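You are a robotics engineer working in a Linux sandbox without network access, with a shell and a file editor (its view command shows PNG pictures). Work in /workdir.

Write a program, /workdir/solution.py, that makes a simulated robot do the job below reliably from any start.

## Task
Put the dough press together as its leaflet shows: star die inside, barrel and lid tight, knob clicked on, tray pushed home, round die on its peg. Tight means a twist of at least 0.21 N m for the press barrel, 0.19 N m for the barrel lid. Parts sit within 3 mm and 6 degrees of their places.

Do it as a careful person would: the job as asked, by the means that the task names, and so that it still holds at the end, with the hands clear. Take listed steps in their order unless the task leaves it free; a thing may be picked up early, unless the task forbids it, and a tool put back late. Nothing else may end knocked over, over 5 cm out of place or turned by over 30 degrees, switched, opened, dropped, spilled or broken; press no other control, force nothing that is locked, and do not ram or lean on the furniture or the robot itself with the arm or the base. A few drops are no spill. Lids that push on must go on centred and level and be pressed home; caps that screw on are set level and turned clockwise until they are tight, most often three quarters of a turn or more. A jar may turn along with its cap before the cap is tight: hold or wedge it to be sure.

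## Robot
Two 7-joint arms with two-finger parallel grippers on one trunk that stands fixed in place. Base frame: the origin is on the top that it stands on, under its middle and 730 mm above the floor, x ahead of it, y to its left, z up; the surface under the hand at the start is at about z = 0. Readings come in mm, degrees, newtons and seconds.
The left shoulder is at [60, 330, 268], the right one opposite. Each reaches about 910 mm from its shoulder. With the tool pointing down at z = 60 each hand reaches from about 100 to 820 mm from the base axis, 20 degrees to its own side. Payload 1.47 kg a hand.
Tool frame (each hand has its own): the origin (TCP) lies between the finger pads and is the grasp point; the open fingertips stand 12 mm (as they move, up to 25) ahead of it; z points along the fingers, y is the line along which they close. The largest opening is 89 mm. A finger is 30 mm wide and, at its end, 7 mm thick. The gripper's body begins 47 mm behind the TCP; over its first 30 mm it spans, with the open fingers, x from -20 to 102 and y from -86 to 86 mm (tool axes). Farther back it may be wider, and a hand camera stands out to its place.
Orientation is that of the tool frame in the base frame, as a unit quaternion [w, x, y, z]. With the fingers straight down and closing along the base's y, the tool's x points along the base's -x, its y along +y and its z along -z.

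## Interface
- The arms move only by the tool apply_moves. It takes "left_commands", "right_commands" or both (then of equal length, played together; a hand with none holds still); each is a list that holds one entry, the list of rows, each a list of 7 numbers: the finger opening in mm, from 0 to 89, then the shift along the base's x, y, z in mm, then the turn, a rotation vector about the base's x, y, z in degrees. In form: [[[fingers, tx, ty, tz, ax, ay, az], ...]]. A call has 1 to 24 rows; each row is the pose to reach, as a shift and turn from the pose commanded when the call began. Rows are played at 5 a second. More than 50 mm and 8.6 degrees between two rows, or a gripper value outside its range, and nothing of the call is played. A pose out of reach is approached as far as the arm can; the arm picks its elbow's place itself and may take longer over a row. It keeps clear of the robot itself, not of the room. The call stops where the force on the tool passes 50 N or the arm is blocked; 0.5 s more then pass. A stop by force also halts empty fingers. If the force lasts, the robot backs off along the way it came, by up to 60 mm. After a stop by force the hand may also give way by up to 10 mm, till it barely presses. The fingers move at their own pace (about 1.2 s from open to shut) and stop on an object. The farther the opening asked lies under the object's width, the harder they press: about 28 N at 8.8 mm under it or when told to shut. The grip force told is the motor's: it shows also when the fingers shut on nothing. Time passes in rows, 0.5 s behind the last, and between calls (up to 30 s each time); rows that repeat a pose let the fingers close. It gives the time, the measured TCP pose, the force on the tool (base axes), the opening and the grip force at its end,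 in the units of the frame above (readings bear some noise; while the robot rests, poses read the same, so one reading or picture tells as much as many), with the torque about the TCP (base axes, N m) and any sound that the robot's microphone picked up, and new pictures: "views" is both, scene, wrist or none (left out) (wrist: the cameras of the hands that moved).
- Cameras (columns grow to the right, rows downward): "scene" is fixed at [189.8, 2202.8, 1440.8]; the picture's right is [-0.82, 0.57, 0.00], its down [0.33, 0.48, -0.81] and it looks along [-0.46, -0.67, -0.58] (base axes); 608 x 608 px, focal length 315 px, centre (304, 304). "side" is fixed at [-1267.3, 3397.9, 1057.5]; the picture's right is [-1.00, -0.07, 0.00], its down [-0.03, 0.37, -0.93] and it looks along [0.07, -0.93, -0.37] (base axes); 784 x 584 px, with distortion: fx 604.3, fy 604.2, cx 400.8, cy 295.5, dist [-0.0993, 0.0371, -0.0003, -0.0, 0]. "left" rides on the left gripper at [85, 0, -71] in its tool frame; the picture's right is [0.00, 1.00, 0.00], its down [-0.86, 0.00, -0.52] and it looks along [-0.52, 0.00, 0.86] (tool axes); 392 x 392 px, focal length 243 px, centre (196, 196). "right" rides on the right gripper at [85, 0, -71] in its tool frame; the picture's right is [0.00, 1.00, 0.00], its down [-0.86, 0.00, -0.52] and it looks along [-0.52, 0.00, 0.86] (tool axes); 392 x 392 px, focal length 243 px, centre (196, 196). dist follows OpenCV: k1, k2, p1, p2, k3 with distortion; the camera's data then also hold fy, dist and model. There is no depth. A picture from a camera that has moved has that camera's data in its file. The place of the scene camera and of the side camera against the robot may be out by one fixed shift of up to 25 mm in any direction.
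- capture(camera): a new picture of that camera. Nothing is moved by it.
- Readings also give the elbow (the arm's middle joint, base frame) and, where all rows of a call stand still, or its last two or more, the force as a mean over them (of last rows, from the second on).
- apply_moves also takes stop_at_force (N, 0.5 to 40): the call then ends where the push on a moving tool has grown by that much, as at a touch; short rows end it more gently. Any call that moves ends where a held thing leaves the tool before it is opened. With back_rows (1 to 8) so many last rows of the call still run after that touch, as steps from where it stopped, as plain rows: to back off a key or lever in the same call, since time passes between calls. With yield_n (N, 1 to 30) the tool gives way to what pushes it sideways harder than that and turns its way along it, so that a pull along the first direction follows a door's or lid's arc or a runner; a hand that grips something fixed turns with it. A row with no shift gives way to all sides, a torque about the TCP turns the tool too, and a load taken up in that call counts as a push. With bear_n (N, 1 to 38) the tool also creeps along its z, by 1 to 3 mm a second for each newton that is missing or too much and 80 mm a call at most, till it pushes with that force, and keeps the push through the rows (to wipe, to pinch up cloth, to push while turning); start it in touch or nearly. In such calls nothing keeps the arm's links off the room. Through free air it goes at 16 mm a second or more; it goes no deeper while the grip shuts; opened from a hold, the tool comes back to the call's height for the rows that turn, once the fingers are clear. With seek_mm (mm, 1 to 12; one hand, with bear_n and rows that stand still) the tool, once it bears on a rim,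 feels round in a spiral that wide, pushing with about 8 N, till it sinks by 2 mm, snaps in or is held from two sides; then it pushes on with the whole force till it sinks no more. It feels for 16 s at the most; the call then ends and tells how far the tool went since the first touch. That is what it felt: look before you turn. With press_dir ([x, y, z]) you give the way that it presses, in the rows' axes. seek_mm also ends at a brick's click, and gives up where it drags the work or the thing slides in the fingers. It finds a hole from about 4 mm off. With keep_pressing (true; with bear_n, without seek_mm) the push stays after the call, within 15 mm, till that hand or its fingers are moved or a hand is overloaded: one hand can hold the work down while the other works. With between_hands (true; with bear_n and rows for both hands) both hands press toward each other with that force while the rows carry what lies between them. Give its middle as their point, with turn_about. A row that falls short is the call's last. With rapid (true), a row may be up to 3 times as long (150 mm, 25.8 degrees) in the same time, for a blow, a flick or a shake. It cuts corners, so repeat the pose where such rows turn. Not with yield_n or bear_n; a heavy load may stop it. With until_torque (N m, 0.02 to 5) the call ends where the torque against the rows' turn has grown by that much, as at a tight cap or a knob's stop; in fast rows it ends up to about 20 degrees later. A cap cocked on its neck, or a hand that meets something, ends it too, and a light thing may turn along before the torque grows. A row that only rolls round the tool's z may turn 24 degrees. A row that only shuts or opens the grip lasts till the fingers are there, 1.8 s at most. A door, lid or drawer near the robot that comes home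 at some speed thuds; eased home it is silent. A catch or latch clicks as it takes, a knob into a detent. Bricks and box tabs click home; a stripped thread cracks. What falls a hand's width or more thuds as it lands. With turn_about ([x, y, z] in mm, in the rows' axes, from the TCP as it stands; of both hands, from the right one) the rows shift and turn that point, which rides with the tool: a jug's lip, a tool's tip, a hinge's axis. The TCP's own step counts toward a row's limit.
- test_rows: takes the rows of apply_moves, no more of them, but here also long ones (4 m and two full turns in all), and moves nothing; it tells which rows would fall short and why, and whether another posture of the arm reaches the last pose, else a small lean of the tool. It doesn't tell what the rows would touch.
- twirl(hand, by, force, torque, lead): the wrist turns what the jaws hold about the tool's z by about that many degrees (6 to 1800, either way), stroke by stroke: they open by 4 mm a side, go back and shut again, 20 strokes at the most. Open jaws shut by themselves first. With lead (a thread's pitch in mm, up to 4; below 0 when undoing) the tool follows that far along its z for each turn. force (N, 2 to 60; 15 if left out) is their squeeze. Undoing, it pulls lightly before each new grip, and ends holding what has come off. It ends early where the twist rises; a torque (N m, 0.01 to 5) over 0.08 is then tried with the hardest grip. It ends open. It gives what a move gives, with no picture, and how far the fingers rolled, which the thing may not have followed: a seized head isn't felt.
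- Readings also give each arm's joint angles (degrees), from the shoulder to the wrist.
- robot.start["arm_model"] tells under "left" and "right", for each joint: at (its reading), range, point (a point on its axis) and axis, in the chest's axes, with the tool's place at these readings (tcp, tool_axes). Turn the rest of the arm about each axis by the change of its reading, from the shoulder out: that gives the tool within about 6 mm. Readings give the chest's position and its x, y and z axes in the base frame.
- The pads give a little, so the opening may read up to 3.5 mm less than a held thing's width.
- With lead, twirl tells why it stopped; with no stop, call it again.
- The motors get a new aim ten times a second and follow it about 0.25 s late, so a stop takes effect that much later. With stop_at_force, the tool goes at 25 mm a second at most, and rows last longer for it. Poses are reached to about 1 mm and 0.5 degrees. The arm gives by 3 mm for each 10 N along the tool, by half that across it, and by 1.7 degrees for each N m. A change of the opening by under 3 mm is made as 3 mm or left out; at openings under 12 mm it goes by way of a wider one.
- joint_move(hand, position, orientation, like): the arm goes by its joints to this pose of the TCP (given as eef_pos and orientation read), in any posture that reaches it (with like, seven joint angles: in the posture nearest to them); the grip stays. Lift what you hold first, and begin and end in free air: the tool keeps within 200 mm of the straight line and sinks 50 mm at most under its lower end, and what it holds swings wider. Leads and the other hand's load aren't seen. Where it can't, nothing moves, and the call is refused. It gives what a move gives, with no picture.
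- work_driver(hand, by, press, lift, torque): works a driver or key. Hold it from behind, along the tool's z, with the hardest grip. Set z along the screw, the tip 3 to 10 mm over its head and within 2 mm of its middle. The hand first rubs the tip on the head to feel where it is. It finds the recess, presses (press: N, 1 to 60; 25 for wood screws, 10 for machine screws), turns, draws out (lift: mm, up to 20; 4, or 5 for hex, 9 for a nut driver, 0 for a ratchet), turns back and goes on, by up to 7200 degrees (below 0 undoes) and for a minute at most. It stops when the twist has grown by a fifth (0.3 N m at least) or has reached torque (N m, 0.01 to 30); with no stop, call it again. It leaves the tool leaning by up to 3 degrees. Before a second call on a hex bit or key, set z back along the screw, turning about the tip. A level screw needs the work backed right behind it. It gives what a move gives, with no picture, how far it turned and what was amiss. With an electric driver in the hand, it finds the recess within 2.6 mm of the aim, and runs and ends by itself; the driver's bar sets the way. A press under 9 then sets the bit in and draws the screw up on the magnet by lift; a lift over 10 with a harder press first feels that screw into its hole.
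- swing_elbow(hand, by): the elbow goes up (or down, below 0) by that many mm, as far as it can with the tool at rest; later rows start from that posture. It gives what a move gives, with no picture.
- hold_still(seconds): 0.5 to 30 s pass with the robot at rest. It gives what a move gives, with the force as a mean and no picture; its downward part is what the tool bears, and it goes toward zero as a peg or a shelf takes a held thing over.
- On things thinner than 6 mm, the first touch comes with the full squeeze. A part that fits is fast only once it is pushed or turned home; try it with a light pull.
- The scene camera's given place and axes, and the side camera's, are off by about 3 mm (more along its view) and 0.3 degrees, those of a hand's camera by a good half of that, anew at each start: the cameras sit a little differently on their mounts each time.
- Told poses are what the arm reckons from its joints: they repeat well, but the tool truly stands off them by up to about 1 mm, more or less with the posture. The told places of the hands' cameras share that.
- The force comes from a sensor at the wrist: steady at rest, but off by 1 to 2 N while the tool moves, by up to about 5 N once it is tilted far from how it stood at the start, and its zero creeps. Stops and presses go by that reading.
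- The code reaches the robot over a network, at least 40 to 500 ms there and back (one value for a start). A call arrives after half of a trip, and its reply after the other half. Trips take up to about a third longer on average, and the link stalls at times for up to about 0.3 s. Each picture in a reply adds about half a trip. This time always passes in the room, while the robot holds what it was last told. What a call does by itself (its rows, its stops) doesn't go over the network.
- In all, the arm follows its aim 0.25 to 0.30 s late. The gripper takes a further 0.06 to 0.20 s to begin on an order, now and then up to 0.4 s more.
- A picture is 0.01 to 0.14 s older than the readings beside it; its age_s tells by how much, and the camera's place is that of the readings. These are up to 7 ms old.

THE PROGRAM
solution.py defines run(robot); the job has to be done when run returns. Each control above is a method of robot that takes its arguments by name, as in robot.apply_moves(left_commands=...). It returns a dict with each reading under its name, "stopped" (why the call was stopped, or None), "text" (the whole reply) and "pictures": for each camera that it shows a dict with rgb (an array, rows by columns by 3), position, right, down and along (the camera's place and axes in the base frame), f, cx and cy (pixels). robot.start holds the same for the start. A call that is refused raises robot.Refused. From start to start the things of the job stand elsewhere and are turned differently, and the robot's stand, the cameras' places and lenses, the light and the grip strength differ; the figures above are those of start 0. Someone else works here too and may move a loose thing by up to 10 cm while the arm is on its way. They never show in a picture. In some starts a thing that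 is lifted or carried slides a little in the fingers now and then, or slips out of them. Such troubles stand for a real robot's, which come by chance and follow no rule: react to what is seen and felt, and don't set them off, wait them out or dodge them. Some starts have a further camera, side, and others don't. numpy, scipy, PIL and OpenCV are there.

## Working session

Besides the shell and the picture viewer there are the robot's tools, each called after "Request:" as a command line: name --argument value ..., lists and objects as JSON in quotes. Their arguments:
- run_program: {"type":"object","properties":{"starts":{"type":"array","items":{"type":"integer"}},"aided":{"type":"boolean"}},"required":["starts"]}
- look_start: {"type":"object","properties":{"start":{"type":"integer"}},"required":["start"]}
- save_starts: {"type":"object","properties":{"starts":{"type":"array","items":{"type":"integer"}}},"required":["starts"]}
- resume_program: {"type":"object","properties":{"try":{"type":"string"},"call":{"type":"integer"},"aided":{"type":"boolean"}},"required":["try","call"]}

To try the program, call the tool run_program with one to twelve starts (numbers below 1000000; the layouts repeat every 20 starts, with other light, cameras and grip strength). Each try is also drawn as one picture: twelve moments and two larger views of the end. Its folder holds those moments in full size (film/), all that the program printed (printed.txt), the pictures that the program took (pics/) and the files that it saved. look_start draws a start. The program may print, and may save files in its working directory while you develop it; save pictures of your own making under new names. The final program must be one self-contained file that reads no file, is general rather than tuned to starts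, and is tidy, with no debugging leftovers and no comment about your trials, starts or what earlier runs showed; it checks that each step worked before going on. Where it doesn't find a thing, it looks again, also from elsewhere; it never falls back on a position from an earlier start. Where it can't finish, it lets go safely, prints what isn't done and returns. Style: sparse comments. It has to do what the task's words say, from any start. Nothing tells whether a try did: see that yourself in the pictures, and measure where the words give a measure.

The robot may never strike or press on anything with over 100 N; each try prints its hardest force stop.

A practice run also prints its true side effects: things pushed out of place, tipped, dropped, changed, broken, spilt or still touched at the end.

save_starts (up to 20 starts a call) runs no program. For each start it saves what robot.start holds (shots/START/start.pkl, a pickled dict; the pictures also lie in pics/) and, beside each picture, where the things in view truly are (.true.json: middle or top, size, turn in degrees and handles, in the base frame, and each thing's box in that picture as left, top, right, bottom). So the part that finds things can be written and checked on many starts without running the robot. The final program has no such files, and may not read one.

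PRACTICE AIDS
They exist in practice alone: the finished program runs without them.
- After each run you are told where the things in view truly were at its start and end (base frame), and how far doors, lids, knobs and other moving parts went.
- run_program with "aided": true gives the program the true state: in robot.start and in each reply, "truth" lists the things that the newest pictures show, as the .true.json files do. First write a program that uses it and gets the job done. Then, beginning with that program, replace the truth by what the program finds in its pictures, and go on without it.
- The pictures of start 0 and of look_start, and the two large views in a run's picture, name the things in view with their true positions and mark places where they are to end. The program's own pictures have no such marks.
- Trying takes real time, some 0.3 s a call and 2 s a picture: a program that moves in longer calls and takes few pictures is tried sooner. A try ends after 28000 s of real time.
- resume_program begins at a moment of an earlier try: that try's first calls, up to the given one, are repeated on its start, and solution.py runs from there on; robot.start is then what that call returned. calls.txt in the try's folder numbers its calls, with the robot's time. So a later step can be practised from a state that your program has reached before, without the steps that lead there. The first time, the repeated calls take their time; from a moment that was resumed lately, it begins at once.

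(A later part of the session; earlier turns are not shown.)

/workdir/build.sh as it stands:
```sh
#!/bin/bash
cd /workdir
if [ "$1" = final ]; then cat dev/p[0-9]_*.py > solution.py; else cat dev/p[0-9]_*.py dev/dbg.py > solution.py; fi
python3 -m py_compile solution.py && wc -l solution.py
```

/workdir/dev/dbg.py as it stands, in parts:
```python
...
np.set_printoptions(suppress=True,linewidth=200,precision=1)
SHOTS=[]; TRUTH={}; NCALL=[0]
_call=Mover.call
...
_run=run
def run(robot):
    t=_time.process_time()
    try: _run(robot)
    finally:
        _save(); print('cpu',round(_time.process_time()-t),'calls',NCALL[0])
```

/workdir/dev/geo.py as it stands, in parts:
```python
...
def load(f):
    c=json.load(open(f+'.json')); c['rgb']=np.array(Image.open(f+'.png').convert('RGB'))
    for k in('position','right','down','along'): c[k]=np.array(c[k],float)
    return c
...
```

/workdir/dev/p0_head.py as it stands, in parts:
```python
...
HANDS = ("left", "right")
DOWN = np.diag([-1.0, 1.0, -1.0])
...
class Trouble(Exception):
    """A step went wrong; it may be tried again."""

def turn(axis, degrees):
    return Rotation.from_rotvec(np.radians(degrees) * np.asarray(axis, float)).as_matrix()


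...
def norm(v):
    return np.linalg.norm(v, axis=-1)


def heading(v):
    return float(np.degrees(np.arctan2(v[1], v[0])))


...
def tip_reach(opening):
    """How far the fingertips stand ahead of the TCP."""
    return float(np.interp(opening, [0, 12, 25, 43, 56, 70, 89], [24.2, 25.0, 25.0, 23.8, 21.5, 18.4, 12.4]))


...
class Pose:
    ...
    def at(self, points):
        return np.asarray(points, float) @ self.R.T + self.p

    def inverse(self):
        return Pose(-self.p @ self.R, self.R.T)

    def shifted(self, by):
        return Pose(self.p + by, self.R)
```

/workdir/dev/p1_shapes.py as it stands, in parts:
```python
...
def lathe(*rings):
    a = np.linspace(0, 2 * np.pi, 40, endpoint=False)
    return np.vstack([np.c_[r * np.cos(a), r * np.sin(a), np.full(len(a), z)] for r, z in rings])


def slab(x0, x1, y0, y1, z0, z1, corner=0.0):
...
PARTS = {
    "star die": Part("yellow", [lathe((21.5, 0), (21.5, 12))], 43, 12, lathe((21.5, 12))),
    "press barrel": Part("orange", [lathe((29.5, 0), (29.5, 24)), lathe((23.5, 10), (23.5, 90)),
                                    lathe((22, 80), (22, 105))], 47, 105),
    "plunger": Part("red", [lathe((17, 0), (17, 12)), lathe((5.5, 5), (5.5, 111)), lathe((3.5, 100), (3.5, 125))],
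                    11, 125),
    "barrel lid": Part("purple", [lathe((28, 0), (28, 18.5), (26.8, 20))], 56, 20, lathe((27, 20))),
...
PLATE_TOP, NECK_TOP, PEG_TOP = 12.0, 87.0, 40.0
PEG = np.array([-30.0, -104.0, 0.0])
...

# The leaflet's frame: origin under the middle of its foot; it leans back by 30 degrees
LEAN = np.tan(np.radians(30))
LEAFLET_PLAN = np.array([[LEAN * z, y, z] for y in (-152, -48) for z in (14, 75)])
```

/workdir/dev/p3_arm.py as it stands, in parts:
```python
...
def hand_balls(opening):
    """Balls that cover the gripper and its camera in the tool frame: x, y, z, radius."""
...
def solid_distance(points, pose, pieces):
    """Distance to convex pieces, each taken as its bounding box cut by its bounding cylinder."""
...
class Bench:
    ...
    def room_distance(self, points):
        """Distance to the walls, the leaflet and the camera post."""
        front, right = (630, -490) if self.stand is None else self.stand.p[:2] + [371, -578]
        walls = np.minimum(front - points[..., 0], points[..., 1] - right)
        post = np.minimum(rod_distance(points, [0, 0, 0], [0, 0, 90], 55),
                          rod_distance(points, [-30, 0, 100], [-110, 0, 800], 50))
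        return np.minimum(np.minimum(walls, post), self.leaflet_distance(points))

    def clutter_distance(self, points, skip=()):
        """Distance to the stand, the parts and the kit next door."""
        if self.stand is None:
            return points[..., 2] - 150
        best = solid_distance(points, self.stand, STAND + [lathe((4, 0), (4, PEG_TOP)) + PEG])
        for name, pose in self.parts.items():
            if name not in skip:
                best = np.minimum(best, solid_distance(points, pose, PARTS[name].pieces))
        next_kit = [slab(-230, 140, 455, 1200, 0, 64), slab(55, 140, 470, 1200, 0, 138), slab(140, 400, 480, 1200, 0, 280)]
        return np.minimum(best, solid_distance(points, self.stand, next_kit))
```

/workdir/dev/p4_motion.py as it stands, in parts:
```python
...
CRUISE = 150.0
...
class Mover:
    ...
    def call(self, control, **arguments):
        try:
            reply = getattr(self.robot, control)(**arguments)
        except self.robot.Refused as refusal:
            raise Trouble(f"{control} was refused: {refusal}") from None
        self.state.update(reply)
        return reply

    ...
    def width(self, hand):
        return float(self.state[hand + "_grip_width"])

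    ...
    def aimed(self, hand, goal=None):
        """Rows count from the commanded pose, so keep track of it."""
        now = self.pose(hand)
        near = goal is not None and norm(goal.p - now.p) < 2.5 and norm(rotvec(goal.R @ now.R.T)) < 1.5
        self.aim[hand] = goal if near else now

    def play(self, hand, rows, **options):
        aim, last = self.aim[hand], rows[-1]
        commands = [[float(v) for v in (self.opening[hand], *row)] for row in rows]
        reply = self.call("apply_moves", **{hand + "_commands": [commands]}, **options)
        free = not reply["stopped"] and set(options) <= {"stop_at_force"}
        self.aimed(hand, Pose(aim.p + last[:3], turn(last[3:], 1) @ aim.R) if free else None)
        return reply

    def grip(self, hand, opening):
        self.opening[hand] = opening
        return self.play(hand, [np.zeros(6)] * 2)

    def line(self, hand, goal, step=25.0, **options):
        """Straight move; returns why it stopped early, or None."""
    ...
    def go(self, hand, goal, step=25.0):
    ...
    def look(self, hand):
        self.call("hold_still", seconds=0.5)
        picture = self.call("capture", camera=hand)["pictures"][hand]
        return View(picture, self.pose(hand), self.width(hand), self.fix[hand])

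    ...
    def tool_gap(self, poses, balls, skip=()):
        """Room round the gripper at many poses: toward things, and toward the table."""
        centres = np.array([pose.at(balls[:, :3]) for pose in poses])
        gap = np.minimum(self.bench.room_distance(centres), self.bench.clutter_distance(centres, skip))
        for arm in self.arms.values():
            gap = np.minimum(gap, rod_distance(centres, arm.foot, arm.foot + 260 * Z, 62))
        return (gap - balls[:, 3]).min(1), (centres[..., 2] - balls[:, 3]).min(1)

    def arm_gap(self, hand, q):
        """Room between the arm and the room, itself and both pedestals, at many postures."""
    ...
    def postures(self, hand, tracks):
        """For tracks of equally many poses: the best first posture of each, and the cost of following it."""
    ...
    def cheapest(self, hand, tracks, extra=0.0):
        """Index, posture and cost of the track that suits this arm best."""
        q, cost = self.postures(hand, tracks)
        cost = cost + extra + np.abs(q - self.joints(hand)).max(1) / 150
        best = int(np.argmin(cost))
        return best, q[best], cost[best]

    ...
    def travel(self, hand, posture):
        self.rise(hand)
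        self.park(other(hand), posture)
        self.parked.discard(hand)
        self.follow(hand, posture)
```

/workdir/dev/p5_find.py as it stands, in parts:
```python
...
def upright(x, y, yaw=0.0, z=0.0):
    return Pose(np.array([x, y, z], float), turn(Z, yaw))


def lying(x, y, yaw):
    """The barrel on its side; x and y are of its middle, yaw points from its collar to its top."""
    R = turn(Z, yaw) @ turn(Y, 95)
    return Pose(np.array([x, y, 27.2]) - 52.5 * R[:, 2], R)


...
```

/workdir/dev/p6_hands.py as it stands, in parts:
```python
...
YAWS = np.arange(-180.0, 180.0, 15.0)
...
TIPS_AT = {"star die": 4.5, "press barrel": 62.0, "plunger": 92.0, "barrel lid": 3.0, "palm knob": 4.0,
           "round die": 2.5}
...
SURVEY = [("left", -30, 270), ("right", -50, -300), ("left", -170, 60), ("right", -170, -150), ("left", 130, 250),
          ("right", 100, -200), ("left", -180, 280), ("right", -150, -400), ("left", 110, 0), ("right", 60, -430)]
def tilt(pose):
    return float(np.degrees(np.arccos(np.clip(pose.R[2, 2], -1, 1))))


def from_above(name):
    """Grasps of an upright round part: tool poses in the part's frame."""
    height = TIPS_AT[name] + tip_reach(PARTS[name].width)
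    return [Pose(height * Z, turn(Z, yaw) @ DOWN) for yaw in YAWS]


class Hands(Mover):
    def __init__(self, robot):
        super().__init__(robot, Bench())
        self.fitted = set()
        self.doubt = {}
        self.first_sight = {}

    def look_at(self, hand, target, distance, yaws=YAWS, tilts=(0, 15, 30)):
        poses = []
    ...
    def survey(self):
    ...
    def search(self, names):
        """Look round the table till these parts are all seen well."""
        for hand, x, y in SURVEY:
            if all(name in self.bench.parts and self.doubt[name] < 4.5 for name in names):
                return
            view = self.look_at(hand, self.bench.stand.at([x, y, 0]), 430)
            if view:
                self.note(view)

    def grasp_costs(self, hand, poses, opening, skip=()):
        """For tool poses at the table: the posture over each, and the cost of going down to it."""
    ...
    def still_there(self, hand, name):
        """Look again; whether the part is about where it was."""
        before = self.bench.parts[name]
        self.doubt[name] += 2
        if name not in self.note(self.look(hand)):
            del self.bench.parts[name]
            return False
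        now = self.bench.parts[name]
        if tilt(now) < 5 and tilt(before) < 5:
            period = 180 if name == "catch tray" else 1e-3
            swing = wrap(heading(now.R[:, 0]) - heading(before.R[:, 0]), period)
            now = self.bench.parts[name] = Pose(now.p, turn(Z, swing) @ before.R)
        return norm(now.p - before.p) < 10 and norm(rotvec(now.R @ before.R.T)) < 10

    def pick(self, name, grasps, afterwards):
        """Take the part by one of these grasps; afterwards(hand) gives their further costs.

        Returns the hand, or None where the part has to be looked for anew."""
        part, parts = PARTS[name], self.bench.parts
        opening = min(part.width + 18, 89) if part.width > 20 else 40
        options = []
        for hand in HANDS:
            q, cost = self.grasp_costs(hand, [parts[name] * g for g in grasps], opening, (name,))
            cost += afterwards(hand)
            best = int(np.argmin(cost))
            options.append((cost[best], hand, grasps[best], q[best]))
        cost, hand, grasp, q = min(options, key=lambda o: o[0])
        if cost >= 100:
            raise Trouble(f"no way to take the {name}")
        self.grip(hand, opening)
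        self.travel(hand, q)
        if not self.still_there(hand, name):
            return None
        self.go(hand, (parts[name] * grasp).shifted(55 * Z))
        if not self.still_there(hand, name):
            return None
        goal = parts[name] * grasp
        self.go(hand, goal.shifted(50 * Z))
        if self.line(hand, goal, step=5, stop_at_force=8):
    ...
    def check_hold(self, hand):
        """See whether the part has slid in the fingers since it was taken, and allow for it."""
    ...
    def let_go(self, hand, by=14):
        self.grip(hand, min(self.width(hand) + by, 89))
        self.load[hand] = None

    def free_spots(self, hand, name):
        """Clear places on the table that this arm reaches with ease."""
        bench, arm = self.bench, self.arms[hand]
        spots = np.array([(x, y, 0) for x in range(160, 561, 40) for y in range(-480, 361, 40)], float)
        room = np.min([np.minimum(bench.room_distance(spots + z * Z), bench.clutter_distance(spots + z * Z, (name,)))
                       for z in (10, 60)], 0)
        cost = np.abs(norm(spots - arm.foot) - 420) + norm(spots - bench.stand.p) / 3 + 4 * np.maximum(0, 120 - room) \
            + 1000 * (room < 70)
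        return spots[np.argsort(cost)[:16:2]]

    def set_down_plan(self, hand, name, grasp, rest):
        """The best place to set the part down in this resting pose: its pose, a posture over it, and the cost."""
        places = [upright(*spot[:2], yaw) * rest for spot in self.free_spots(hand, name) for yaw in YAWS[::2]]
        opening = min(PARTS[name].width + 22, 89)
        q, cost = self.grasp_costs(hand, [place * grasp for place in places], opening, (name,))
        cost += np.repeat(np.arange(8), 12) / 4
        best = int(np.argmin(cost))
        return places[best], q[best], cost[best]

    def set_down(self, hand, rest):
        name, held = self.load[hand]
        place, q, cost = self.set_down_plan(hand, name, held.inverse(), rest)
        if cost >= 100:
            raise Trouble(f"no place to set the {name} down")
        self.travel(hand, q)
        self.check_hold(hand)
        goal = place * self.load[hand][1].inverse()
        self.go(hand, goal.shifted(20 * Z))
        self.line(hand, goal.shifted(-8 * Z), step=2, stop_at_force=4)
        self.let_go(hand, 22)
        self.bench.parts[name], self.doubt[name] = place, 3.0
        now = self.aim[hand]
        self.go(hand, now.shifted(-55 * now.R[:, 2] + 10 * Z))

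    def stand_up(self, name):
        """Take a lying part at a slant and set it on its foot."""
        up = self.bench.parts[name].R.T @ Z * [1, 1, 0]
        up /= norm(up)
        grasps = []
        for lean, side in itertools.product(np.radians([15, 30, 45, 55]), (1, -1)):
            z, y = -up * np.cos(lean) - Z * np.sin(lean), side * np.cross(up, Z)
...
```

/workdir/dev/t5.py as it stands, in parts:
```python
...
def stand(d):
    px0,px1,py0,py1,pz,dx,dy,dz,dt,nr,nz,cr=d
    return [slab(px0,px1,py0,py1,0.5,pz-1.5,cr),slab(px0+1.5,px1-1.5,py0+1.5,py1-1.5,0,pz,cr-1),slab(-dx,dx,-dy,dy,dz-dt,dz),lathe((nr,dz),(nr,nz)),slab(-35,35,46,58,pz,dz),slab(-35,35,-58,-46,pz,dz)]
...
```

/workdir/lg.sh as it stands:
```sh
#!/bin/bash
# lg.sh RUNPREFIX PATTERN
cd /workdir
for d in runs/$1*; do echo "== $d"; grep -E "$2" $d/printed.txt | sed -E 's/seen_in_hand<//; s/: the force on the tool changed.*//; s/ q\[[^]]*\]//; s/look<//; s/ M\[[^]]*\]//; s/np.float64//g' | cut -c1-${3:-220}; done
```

View /workdir/v/a.png

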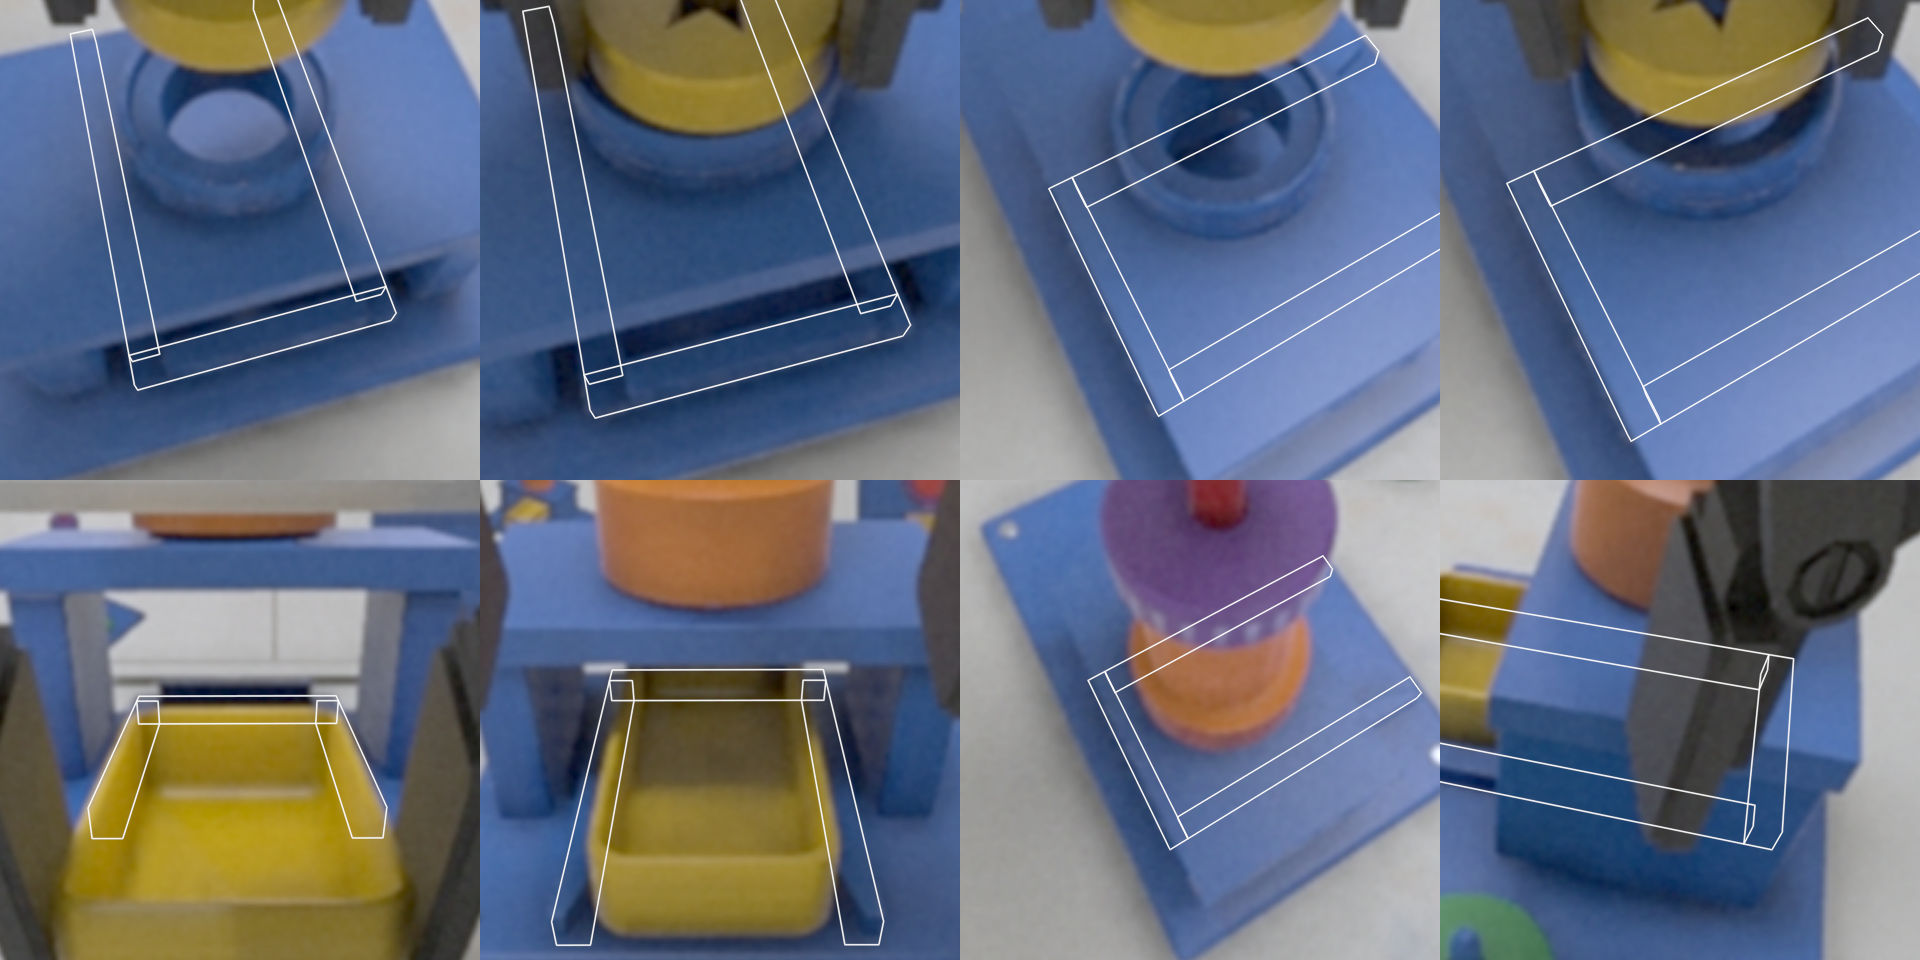

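```bash
cd /workdir && python3 - <<'E'
p='dev/p6_hands.py'; s=open(p).read()
a=s.index('    def free_spots(')
s=s[:a]+'''    def free_spots(self, hand, name):
        """Clear places on the table that this arm reaches with ease."""
        bench, arm = self.bench, self.arms[hand]
        spots = np.array([(x, y, 0) for x in range(160, 601, 40) for y in range(-520, 441, 40)], float)
        room = np.min([np.minimum(bench.room_distance(spots + z * Z), bench.clutter_distance(spots + z * Z, (name,)))
                       for z in (10, 60)], 0)
        cost = np.abs(norm(spots - arm.foot) - 400) + norm(spots - bench.stand.p) / 3 + 4 * np.maximum(0, 120 - room) \\
            + 1000 * (room < 70)
        return spots[np.argsort(cost)[:12:2]]

    def set_down_plan(self, hand, name, grasp, rest, then=()):
        """The best place to set the part down in this resting pose, and to take it again by one of the grasps in then.

        Returns its pose, a posture over it, and the cost."""
        places = [upright(*spot[:2], yaw) * rest for spot in self.free_spots(hand, name) for yaw in YAWS[::2]]
        opening = min(PARTS[name].width + 22, 89)
        q, cost = self.grasp_costs(hand, [place * grasp for place in places], opening, (name,))
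        cost += np.arange(len(places)) // 12 / 4
        if then:
            cost += np.min([self.grasp_costs(hand, [place * g for place in places], opening, (name,))[1] for g in then], 0)
        best = int(np.argmin(cost))
        return places[best], q[best], cost[best]

    def set_down(self, hand, rest, then=()):
        name, held = self.load[hand]
        place, q, cost = self.set_down_plan(hand, name, held.inverse(), rest, then)
        if cost >= 100:
            raise Trouble(f"no place to set the {name} down")
        self.travel(hand, q)
        self.check_hold(hand)
        goal = place * self.load[hand][1].inverse()
        self.go(hand, goal.shifted(20 * Z))
        self.line(hand, goal.shifted(-8 * Z), step=2, stop_at_force=4)
        self.let_go(hand, 22)
        self.bench.parts[name], self.doubt[name] = place, 3.0
        now = self.aim[hand]
        self.go(hand, now.shifted(-55 * now.R[:, 2] + 10 * Z))

    def move(self, name, grasps, rest, then=()):
        """Take the part by one of these grasps and set it on a free spot in this resting pose."""
        hand = self.pick(name, grasps, lambda hand, grasp: self.set_down_plan(hand, name, grasp, rest)[2])
        if hand:
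            self.set_down(hand, rest, then)

    def clear_out(self, name, then):
        """Move a part that is awkwardly placed to where one of the grasps in then will do."""
        pose = self.bench.parts[name]
        self.move(name, leaning_grasps(name, pose, (0, 15, -15, 30, -30)), pose.shifted(-pose.at(middle(name)) * [1, 1, 0]), then)

    def stand_up(self, name):
        """Take a lying part at a slant and set it on its foot."""
        grasps = leaning_grasps(name, self.bench.parts[name], (15, 30, 45, 55))
        try:
            self.move(name, grasps, upright(0, 0))
        except Awkward:
            self.clear_out(name, grasps[2:6])
'''
s=s.replace('''class Hands(Mover):''','''def middle(name):
    return PARTS[name].height / 2 * Z


def leaning_grasps(name, pose, leans):
    """Grasps of a part as it rests in this pose, in its own frame. On a lying part the tool leans toward its top."""
    part = PARTS[name]
    if tilt(pose) > 45:
        sides = [(heading(pose.R[:, 2]), (56 if name == "press barrel" else 70) * Z)]
    elif name == "catch tray":
        sides = [(heading(pose.R[:, 0]), middle(name) + x * X) for x in (0, 30, -30)]
    else:
        sides = [(yaw, (TIPS_AT[name] + 14) * Z) for yaw in YAWS[:12:2]]
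    grasps = []
    for (yaw, spot), lean, roll in itertools.product(sides, leans, (0, 180)):
        R = turn(Z, yaw) @ turn(Y, lean) @ DOWN @ turn(Z, roll)
        tips = pose.at(spot) + 15 * R[:, 2]
        tips = tips - R[:, 2] * max(0, 2.5 + 15 * abs(np.sin(np.radians(lean))) - tips[2]) / -R[2, 2]
        grasps.append(pose.inverse() * Pose(tips - tip_reach(part.width) * R[:, 2], R))
    return grasps


class Hands(Mover):''')
a=s.index('    def pick('); b=s.index('        self.grip(hand, opening)\n        self.travel(hand, q)')
s=s[:a]+'''    def choose(self, name, grasps, opening, afterwards):
        """The cheapest hand, grasp and posture over it; afterwards(hand, grasp) is the cost of what follows."""
        options = []
        for hand in HANDS:
            q, cost = self.grasp_costs(hand, [self.bench.parts[name] * g for g in grasps], opening, (name,))
            options += zip(cost, itertools.repeat(hand), grasps, q)
        best, least = None, 100
        for cost, hand, grasp, q in sorted(options, key=lambda o: o[0]):
            if cost > least - 1.5:
                break
            cost += afterwards(hand, grasp)
            if cost < least:
                best, least = (hand, grasp, q), cost
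        if best is None:
            raise Awkward(f"no way to take the {name}")
        return best

    def pick(self, name, grasps, afterwards):
        """Take the part by one of these grasps. Returns the hand, or None where it has to be looked for anew."""
        part, parts = PARTS[name], self.bench.parts
        opening = part.width + 18 if part.width > 20 else 40
        hand, grasp, q = self.choose(name, grasps, opening, afterwards)
'''+s[b:]
s=s.replace('''        self.first_sight = {}
''','''        self.first_sight = {}
        self.lost_at = {}
''')
s=s.replace('''        for hand, x, y in SURVEY:
            if all(name in self.bench.parts and self.doubt[name] < 4.5 for name in names):
                return
            view = self.look_at(hand, self.bench.stand.at([x, y, 0]), 430)
''','''        spots = [self.lost_at.pop(name) for name in names if name in self.lost_at]
        for hand, spot in spots + [(hand, self.bench.stand.at([x, y, 0])) for hand, x, y in SURVEY]:
            if all(name in self.bench.parts and self.doubt[name] < 4.5 for name in names):
                return
            view = self.look_at(hand, spot, 430)
''')
s=s.replace('''            del self.bench.parts[name]
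            return False''','''            self.lost_at[name] = hand, self.bench.parts.pop(name).p * [1, 1, 0]
            return False''')
open(p,'w').write(s)
p='dev/p0_head.py'; s=open(p).read()
s=s.replace('''def turn(axis''','''class Awkward(Trouble):
    """A part can't be taken as needed where it is."""


def turn(axis''')
open(p,'w').write(s)
p='dev/p1_shapes.py'; s=open(p).read()
s=s.replace('''lathe((5.5, 5), (5.5, 111)), lathe((3.5, 100), (3.5, 125))],
                    11, 125)''','''lathe((6, 5), (6, 109)), lathe((5, 100), (5, 123), (3, 125))],
                    12, 125)''')
s=s.replace("lathe((17, 0), (17, 12))","lathe((17.5, 0), (17.5, 12))")
open(p,'w').write(s)
E
cat > dev/p7_job.py <<'E'


# The job

# Where each part's foot ends up in the stand's frame
SEATS = {"star die": 84 * Z, "press barrel": 75 * Z, "plunger": 96 * Z, "barrel lid": 166 * Z, "palm knob": 209 * Z,
         "catch tray": np.array([-22.0, 0.0, PLATE_TOP]), "round die": PEG + PLATE_TOP * Z}
# Heights of a round part's foot where it first meets the press, and where it rests before it is turned or pressed
ENTRY = {"star die": NECK_TOP, "press barrel": 96, "plunger": 180, "barrel lid": 221, "palm knob": 221, "round die": PEG_TOP}
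RESTS = {"star die": 84, "press barrel": 80.5, "plunger": 96, "barrel lid": 171.5, "palm knob": 210.5, "round die": PLATE_TOP}
STILL = [np.zeros(6)] * 3


def tray_grasps():
    """Across the tray near one end, the tool leaning back and the fingertips above the rails."""
    grasps = []
    for end, lean in itertools.product((0, 180), (20, 30, 40)):
        R = turn(Y, -lean) @ DOWN
        tips = np.array([-36.0, 0.0, 11 + 15 * np.sin(np.radians(lean))])
        grasps.append(upright(0, 0, end) * Pose(tips - tip_reach(PARTS["catch tray"].width) * R[:, 2], R))
    return grasps


class Job(Hands):
    def seat(self, name, yaw=0.0):
        return self.bench.stand * upright(*SEATS[name][:2], yaw, SEATS[name][2])

    def foot(self, hand):
        return self.bench.stand.inverse() * self.pose(hand) * self.load[hand][1]

    def seating_plan(self, hand, name, grasp):
        """The best turn for bringing a part to its seat: its pose there, a posture to begin from, and the cost."""
        if name == "catch tray":
            seat = self.seat(name, 0 if grasp.p[0] < 0 else 180)
            home = seat * grasp
            out = home.shifted(-95 * self.bench.stand.R[:, 0])
            return (seat, *self.cheapest(hand, [[out.shifted(CRUISE * Z), out, home]])[1:])
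        seats = [self.seat(name, yaw) for yaw in YAWS]
        poses = [seat * grasp for seat in seats]
        lift = max(ENTRY[name] + 45, CRUISE + 5) - SEATS[name][2]
        balls = hand_balls(PARTS[name].width + 14)
        things = self.tool_gap(poses, balls[balls[:, 2] < -15], (name,))[0]
        best, q, cost = self.cheapest(hand, [[pose.shifted(lift * Z), pose] for pose in poses],
                                      np.maximum(0, 30 - things) ** 2 / 40)
        return seats[best], q, cost

    def fetch(self, name):
        """Find the part, stand it up if it lies, take it and bring it over the press. Returns the hand and the seat."""
        grasps = tray_grasps() if name == "catch tray" else from_above(name)
        for _ in range(8):
            self.search({name})
            if name not in self.bench.parts:
                raise Trouble(f"the {name} was not found")
            if tilt(self.bench.parts[name]) > 20:
                self.stand_up(name)
                continue
            try:
                hand = self.pick(name, grasps, lambda hand, grasp: self.seating_plan(hand, name, grasp)[2])
            except Awkward:
                self.clear_out(name, grasps[::3])
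                continue
            if hand:
                seat, q, cost = self.seating_plan(hand, name, self.load[hand][1].inverse())
                if cost >= 100:
                    raise Trouble(f"no way to set the {name} in place")
                self.travel(hand, q)
                return hand, seat
        raise Trouble(f"the {name} could not be taken")

    def lower(self, name):
        """Fetch a round part and lower it till it rests where it should."""
        hand, seat = self.fetch(name)
        for height in (45, 10):
            self.go(hand, (seat * self.load[hand][1].inverse()).shifted((ENTRY[name] + height - seat.p[2]) * Z))
            self.check_hold(hand)
        self.go(hand, (seat * self.load[hand][1].inverse()).shifted((ENTRY[name] + 6 - seat.p[2]) * Z))
        for _ in range(3):
            self.line(hand, self.aim[hand].shifted((RESTS[name] - 10 - self.foot(hand).p[2]) * Z), step=2, stop_at_force=5)
            print("FOOT", name, self.foot(hand).p, "rests", RESTS[name])
            self.check_hold(hand)
            if self.foot(hand).p[2] < RESTS[name] + 1.5:
                return hand
            self.play(hand, STILL, bear_n=8, seek_mm=4)
            self.go(hand, self.aim[hand].shifted(2 * Z))
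        raise Trouble(f"the {name} did not go down into its place")

    def leave(self, hand, name):
        self.let_go(hand)
        self.bench.parts[name] = self.seat(name)
        self.fitted.add(name)
        self.go(hand, self.aim[hand].shifted(-60 * self.aim[hand].R[:, 2]))
        self.look(hand)
        print("SEEN", name, TRUTH.get(name))

    def drop_in(self, name):
        self.leave(self.lower(name), name)

    def screw_on(self, name):
        hand = self.lower(name)
        self.call("twirl", hand=hand, by=1200, force=15, torque=0.35, lead=3)
        self.aimed(hand)
        print("FOOT", name, self.foot(hand).p)
        self.leave(hand, name)

    def click_on(self, name):
        hand = self.lower(name)
        self.leave(hand, name)
        self.grip(hand, 0)
        top = Pose(self.seat(name).at((PARTS[name].height + tip_reach(0)) * Z), self.aim[hand].R)
        self.go(hand, top.shifted(8 * Z))
        self.line(hand, top.shifted(-5 * Z), step=1.5, stop_at_force=4)
        print("FOOT before", self.pose(hand).p - top.p)
        self.line(hand, top.shifted(-35 * Z), step=1.5, stop_at_force=33)
        self.go(hand, top.shifted(8 * Z))
        self.line(hand, top.shifted(-5 * Z), step=1.5, stop_at_force=4)
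        print("FOOT after", self.pose(hand).p - top.p)
        self.go(hand, top.shifted(40 * Z))
        self.look(hand)

    def slide_in(self, name):
        hand, seat = self.fetch(name)
        way = self.bench.stand.R[:, 0]
        for height in (60, 18):
            self.go(hand, (seat * self.load[hand][1].inverse()).shifted(-92 * way + height * Z))
            self.check_hold(hand)
        self.line(hand, self.aim[hand].shifted(-26 * Z), step=2, stop_at_force=3)
        print("FOOT", name, self.foot(hand).p)
        self.go(hand, self.aim[hand].shifted(1.0 * Z))
        self.line(hand, self.aim[hand].shifted(104 * way), step=3, stop_at_force=8)
        print("FOOT", name, self.foot(hand).p)
        self.check_hold(hand)
        self.leave(hand, name)

    def recover(self):
        for hand in HANDS:
            if self.load[hand] is None:
                continue
            name = self.load[hand][0]
            self.call("hold_still", seconds=2.0)
            self.look(hand)
            if abs(self.width(hand) - PARTS[name].width + 1.5) > 4:
                self.load[hand] = None
                self.lost_at[name] = hand, self.pose(hand).p * [1, 1, 0]
                self.grip(hand, 89)
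            else:
                self.go(hand, self.aim[hand].shifted(max(ENTRY.get(name, 0) + 45 - self.foot(hand).p[2], 0) * Z))
                self.set_down(hand, upright(0, 0))

    def attempt(self, step, name):
        for left in (3, 2, 1, 0):
            try:
                return step(name)
            except Trouble as trouble:
                print("TROUBLE", trouble)
                self.recover()
                if not left or "not found" in str(trouble):
                    raise


def run(robot):
    job = Job(robot)
    job.survey()
    print("stand", job.bench.stand.p, heading(job.bench.stand.R[:, 0]))
    for step, name in [(job.drop_in, "star die"), (job.screw_on, "press barrel"), (job.drop_in, "plunger"),
                       (job.screw_on, "barrel lid"), (job.click_on, "palm knob"), (job.slide_in, "catch tray"),
                       (job.drop_in, "round die")]:
        job.attempt(step, name)
E
cat > dev/feas.py <<'E'
exec(open('/workdir/dev/common.py').read())
import time
SH={0:(0,-100),3:(0,-200),6:(0,50),9:(-50,0),10:(-50,-50),11:(0,-100),12:(-100,0),13:(-50,50),14:(0,-100),15:(-50,50),16:(-50,-50)}
def setup(i):
    class R: start=pickle.load(open(f'/workdir/shots/{i}/start.pkl','rb'))
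    j=Job(R); T={}
    for f in glob.glob(f'/workdir/shots/{i}/pics/*.true.json'): T.update({o['name']:o for o in json.load(open(f))['things']})
    j.bench.stand=upright(*(np.array([370,30])+SH.get(i,(0,0))))
    c=T['dough press leaflet']['centre']; j.bench.leaflet=upright(c[0]-96.5,c[1])
    for n in PARTS:
        if n not in T: print('missing',n); continue
        o=T[n]; x,y,_=o['centre']
        j.bench.parts[n]=lying(x,y,o['yaw']-90) if o['tilt']>45 else upright(x,y,o['yaw']+90)
    return j
if __name__=='__main__':
  for i in map(int,sys.argv[1:]):
    j=setup(i); out=[]; t=time.time()
    for n in PARTS:
        if n not in j.bench.parts: continue
        op=PARTS[n].width+18 if PARTS[n].width>20 else 40; pose=j.bench.parts[n]
        if tilt(pose)>20: g=leaning_grasps(n,pose,(15,30,45,55)); aft=lambda h,x:j.set_down_plan(h,n,x,upright(0,0))[2]; then=g[2:6]
        else: g=tray_grasps() if n=='catch tray' else from_above(n); aft=lambda h,x:j.seating_plan(h,n,x)[2]; then=g[::3]
        def tr(g,aft):
            h,x,q=j.choose(n,g,op,aft); return h,x,f"{h[0]}{j.grasp_costs(h,[pose*x],op,(n,))[1][0]:.0f}+{aft(h,x):.0f}"
        try: r=tr(g,aft)[2]
        except Awkward:
            rest=pose.shifted(-pose.at(middle(n))*[1,1,0])
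            try: h,x,r=tr(leaning_grasps(n,pose,(0,15,-15,30,-30)),lambda h,x:j.set_down_plan(h,n,x,rest)[2]); r='MOVE '+r+f" then{j.set_down_plan(h,n,x,rest,then)[2]:.0f}"
            except Awkward: r=f'FAIL{pose.p.round()}'
        out.append(n.split()[-1][:4]+':'+r); j.bench.parts[n]=j.seat(n)
    print(i,' '.join(out),f'{time.time()-t:.0f}s',flush=True)
E
export OMP_NUM_THREADS=1; python3 dev/feas.py 0 1 2 3 4 5 6 7 8 9 > /tmp/f1 2>&1 & python3 dev/feas.py 10 11 12 13 14 15 16 17 18 19 > /tmp/f2 2>&1; wait; cat /tmp/f1 /tmp/f2
```

```text
0 die:l1+0 barr:MOVE r4+1 then5 plun:l16+0 lid:l0+4 knob:r2+1 tray:r4+5 die:l1+12 5s
1 die:r1+0 barr:l8+2 plun:r6+0 lid:r1+4 knob:l0+0 tray:l1+2 die:r2+7 4s
2 die:r0+0 barr:l1+1 plun:l0+0 lid:r1+4 knob:l2+0 tray:r3+1 die:r1+7 5s
3 die:r1+1 barr:r1+4 plun:l0+0 lid:l2+4 knob:MOVE r1+1 then1 tray:l2+6 die:r3+9 7s
missing palm knob
4 die:r0+0 barr:r1+1 plun:l0+0 lid:l0+4 tray:l6+4 die:l6+7 2s
5 die:r0+0 barr:r2+3 plun:r0+0 lid:l0+4 knob:l0+0 tray:l1+2 die:l1+9 5s
6 die:r1+0 barr:r5+5 plun:l0+0 lid:l2+4 knob:l1+0 tray:l3+4 die:l0+9 4s
7 die:l1+0 barr:r1+6 plun:r0+0 lid:r0+4 knob:l2+0 tray:r2+1 die:l0+9 5s
missing palm knob
missing round die
8 die:r0+0 barr:r1+2 plun:MOVE l3+1 then2 lid:l2+4 tray:l1+2 5s
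missing palm knob
missing round die
9 die:l0+0 barr:r11+4 plun:l0+0 lid:l2+4 tray:l5+4 2s
10 die:r2+0 barr:MOVE l6+1 then2 plun:r0+0 lid:r1+4 knob:l4+0 tray:l1+3 die:l0+11 6s
11 die:r0+0 barr:MOVE r4+1 then2 plun:r2+0 lid:r0+4 knob:r0+0 tray:l1+1 die:r1+9 5s
missing star die
missing palm knob
missing round die
12 barr:MOVE r5+2 then4 plun:r0+0 lid:l3+4 tray:FAIL[183. 392.   0.] 1s
13 die:r0+0 barr:r2+3 plun:l0+0 lid:MOVE l4+1 then1 knob:l1+0 tray:r24+1 die:r8+7 3s
missing round die
14 die:l4+0 barr:r1+2 plun:l0+0 lid:l2+4 knob:MOVE r3+1 then2 tray:l5+1 4s
15 die:l2+0 barr:r4+1 plun:r0+0 lid:l1+4 knob:r0+0 tray:MOVE r10+1 then1 die:r4+7 7s
16 die:r1+0 barr:MOVE r2+1 then2 plun:l0+0 lid:r0+4 knob:l5+0 tray:MOVE l11+1 then2 die:l1+11 7s
17 die:l6+0 barr:r21+5 plun:l0+0 lid:r2+4 knob:l1+0 tray:MOVE l3+1 then1 die:l0+9 5s
missing star die
missing round die
18 barr:r1+1 plun:l0+0 lid:MOVE l4+1 then2 knob:r0+0 tray:l7+2 4s
missing round die
19 die:r0+0 barr:r1+2 plun:l0+0 lid:l0+4 knob:r3+0 tray:r7+1 2s
```

```bash
cd /workdir && cat > /tmp/a.py <<'E'
import sys; sys.argv=['x']
exec(open('/workdir/dev/feas.py').read())
j=setup(12); n='catch tray'; pose=j.bench.parts[n]; print(pose.p,heading(pose.R[:,0]),j.bench.stand.p,{k:v.p for k,v in j.bench.parts.items()})
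g=leaning_grasps(n,pose,(0,15,-15,30,-30,45,-45)); P=[pose*x for x in g]
th,ta=j.tool_gap(P,hand_balls(74),(n,)); print(th.round()); 
for h in HANDS:
    q,c=j.postures(h,[[p] for p in P]); print(h,c.round()); print(j.arm_gap(h,q).round()); print(q[::6].round())
    print(j.grasp_costs(h,P,74,(n,))[1].round())
for i,n in((3,'palm knob'),(8,'plunger'),(13,'barrel lid'),(14,'palm knob'),(18,'barrel lid'),(15,'catch tray'),(16,'catch tray'),(17,'catch tray')):
    j=setup(i); print(i,n,j.bench.parts[n].p,j.bench.stand.p)
E
python3 /tmp/a.py
```

```text
missing star die
missing palm knob
missing round die
[183. 392.   0.] 88.0 [270.  30.   0.] {'press barrel': array([ 246.06, -299.38,   31.78]), 'plunger': array([332., 283.,   0.]), 'barrel lid': array([359., 114.,   0.]), 'catch tray': array([183., 392.,   0.])}
[  8.   8.  24.  -4.  -8.  -8.   0. -33. -20. -20. -25. -49. -27. -27.  34.  19.  20.  -4.  13.  13.   0. -33.  -2.  -2. -25. -49. -14. -14. -15. -15.  -0.  -1. -24. -24.  11. -31. -27. -27. -20.
 -40. -21. -21.]
left [236. 234. 209. 209. 238. 231.   9.   8. 227. 225.  10.   3. 217. 217. 212. 212. 110. 110. 234. 231.   5.   4. 231. 227.   7.   2. 211. 211. 240. 237. 211. 211. 228. 224. 115.  13. 211. 211.  12.
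   7. 121. 223.]
[-18.  -6.  47.  47. -25.   5.  33.  33.  26.  48.  41.  41.   1.   1.  52.  52.  42.  38.  -8.   6.  58.  59.   2.  26.  41.  41.  31.  31. -29. -17.  42.  42.  19.  52.  10.  10.  38.  39.  23.
  23. -19. -19.]
[[ -27. -116.    0.  181.    0.  102. -118.]
 [  -9.  -26.  -55.  175.   -8.   48. -141.]
 [   3.  -29.   55.  181.   -9.   47.  -38.]
 [  -1. -116.    0.  181.  -18.  106. -100.]
 [-120.    8.   55.  157.   13.   60. -165.]
 [ -36.  -61.    0.  181.   14.   59. -133.]
 [  35.  -55.    0.  181.  -28.   63.  -45.]]
[251. 247. 212. 339. 376. 367. 132. 207. 395. 390. 187. 262. 399. 398. 213. 215. 115. 240. 242. 239. 129. 203. 359. 354. 186. 261. 362. 366. 391. 387. 336. 337. 407. 406. 126. 307. 394. 393. 177.
 231. 388. 389.]
right [137. 132. 156. 141. 134. 132. 146. 130. 138. 138. 152. 122. 142. 142. 143. 134. 160. 141. 129. 124. 148. 130. 130. 130. 154. 122. 136. 136. 138. 135. 152. 141. 140. 138. 144. 129. 141. 141. 149.
 121. 141. 141.]
[ -65.  -66. -106.  -85.  -69.  -69.  -86.  -62.  -78.  -78.  -97.  -42.  -83.  -83.  -71.  -64. -112.  -85.  -56.  -49.  -90.  -63.  -62.  -62. -100.  -43.  -73.  -73.  -75.  -75.  -98.  -86.  -82.
  -82.  -82.  -62.  -84.  -84.  -93.  -42.  -82.  -82.]
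[[  87.   77.  -25.   30.   25.   76.  166.]
 [  93.   69.  -25.   47.   18.   98.  167.]
 [ 123.   67.  -55.   92.  121.   34.   96.]
 [  93.   67.  -25.   55.   32.   49.  159.]
 [  94.   71.  -25.   45.   15.  110.  167.]
 [  92.   66.  -25.   50.   21.   81.  165.]
 [  34.   65.   55.   92.  -83.   31. -142.]]
[160. 151. 158. 271. 272. 269. 265. 331. 304. 302. 304. 382. 324. 323. 151. 141. 165. 271. 139. 132. 266. 332. 258. 257. 304. 382. 287. 286. 292. 287. 277. 267. 316. 313. 151. 326. 324. 324. 291.
 347. 309. 308.]
3 palm knob [ 260. -377.    0.] [ 370. -170.    0.]
missing palm knob
missing round die
8 plunger [189. 386.   0.] [370.  30.   0.]
13 barrel lid [175. 231.   0.] [320.  80.   0.]
missing round die
14 palm knob [ 205. -417.    0.] [370. -70.   0.]
missing star die
missing round die
18 barrel lid [186. 256.   0.] [370.  30.   0.]
15 catch tray [213. 254.   0.] [320.  80.   0.]
16 catch tray [ 96. 174.   0.] [320. -20.   0.]
17 catch tray [204. 202.   0.] [370.  30.   0.]
```

```bash
cd /workdir && cat > /tmp/a.py <<'E'
import sys; sys.argv=['x']
exec(open('/workdir/dev/feas.py').read())
A={}
for i in range(20):
    st=np.array([370,30,0])+np.r_[SH.get(i,(0,0)),0]
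    for f in glob.glob(f'/workdir/shots/{i}/pics/*.true.json'):
        for o in json.load(open(f))['things']:
            if o['name'] not in PARTS and 'dough press leaf' not in o['name']: A.setdefault((o['name'],tuple(o['centre']-st),tuple(o['size'])),set()).add(i)
for k,v in sorted(A.items()):
    if k[1][1]<700: print(k[0],np.array(k[1]),np.array(k[2]),len(v))
E
python3 /tmp/a.py
```

```text
caddy handle [ 90. 500.  67.] [ 44.  44. 134.] 10
dye pot [-10. 490.  29.] [52. 51. 58.] 8
dye pot [-10. 590.  29.] [52. 51. 58.] 1
pot lid [-110.  490.   11.] [58. 58. 22.] 2
```

```bash
cd /workdir && python3 - <<'E'
p='dev/p3_arm.py'; s=open(p).read()
s=s.replace("next_kit = [slab(-230, 140, 455, 1200, 0, 64), slab(55, 140, 470, 1200, 0, 138), slab(140, 400, 480, 1200, 0, 280)]\n        return np.minimum(best, solid_distance(points, self.stand, next_kit))","return np.minimum(best, solid_distance(points, self.stand, NEXT_KIT))")
open(p,'w').write(s)
p='dev/p1_shapes.py'; s=open(p).read()
s=s.replace("\n# The leaflet's frame","""# Keep-out zone over the other kit on the bench
NEXT_KIT = [slab(-142, -40, 458, 1200, 0, 24), slab(-40, 60, 461, 1200, 0, 62), slab(60, 140, 475, 1200, 0, 138),
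            slab(140, 400, 480, 1200, 0, 280)]

# The leaflet's frame""")
open(p,'w').write(s)
p='dev/p6_hands.py'; s=open(p).read()
s=s.replace("(0, 15, -15, 30, -30))","(0, 12, -12, 22, -22, 35, -35))")
open(p,'w').write(s)
p='dev/feas.py'; s=open(p).read()
s=s.replace("(0,15,-15,30,-30)","(0,12,-12,22,-22,35,-35)")
open(p,'w').write(s)
p='dev/dbg.py'; s=open(p).read()
s=s.replace("SHOTS=[];","""_print=print; _LOG=open('log.txt','w')
def print(*a,**k): _print(*a,file=_LOG,flush=True)
SHOTS=[];""")
s=s.replace('''    try: _run(robot)
''','''    try: _run(robot)
    except Exception as e:
        import traceback; print(traceback.format_exc()); _print('EXC',repr(e)[:150])
''')
open(p,'w').write(s)
E
sed -i 's#\$d/printed.txt#$d/log.txt#' lg.sh; ./build.sh; OMP_NUM_THREADS=1 python3 dev/feas.py 12
```

```text
1236 solution.py
missing star die
missing palm knob
missing round die
12 barr:MOVE r4+2 then5 plun:r0+0 lid:l3+4 tray:MOVE l10+1 then3 4s
```

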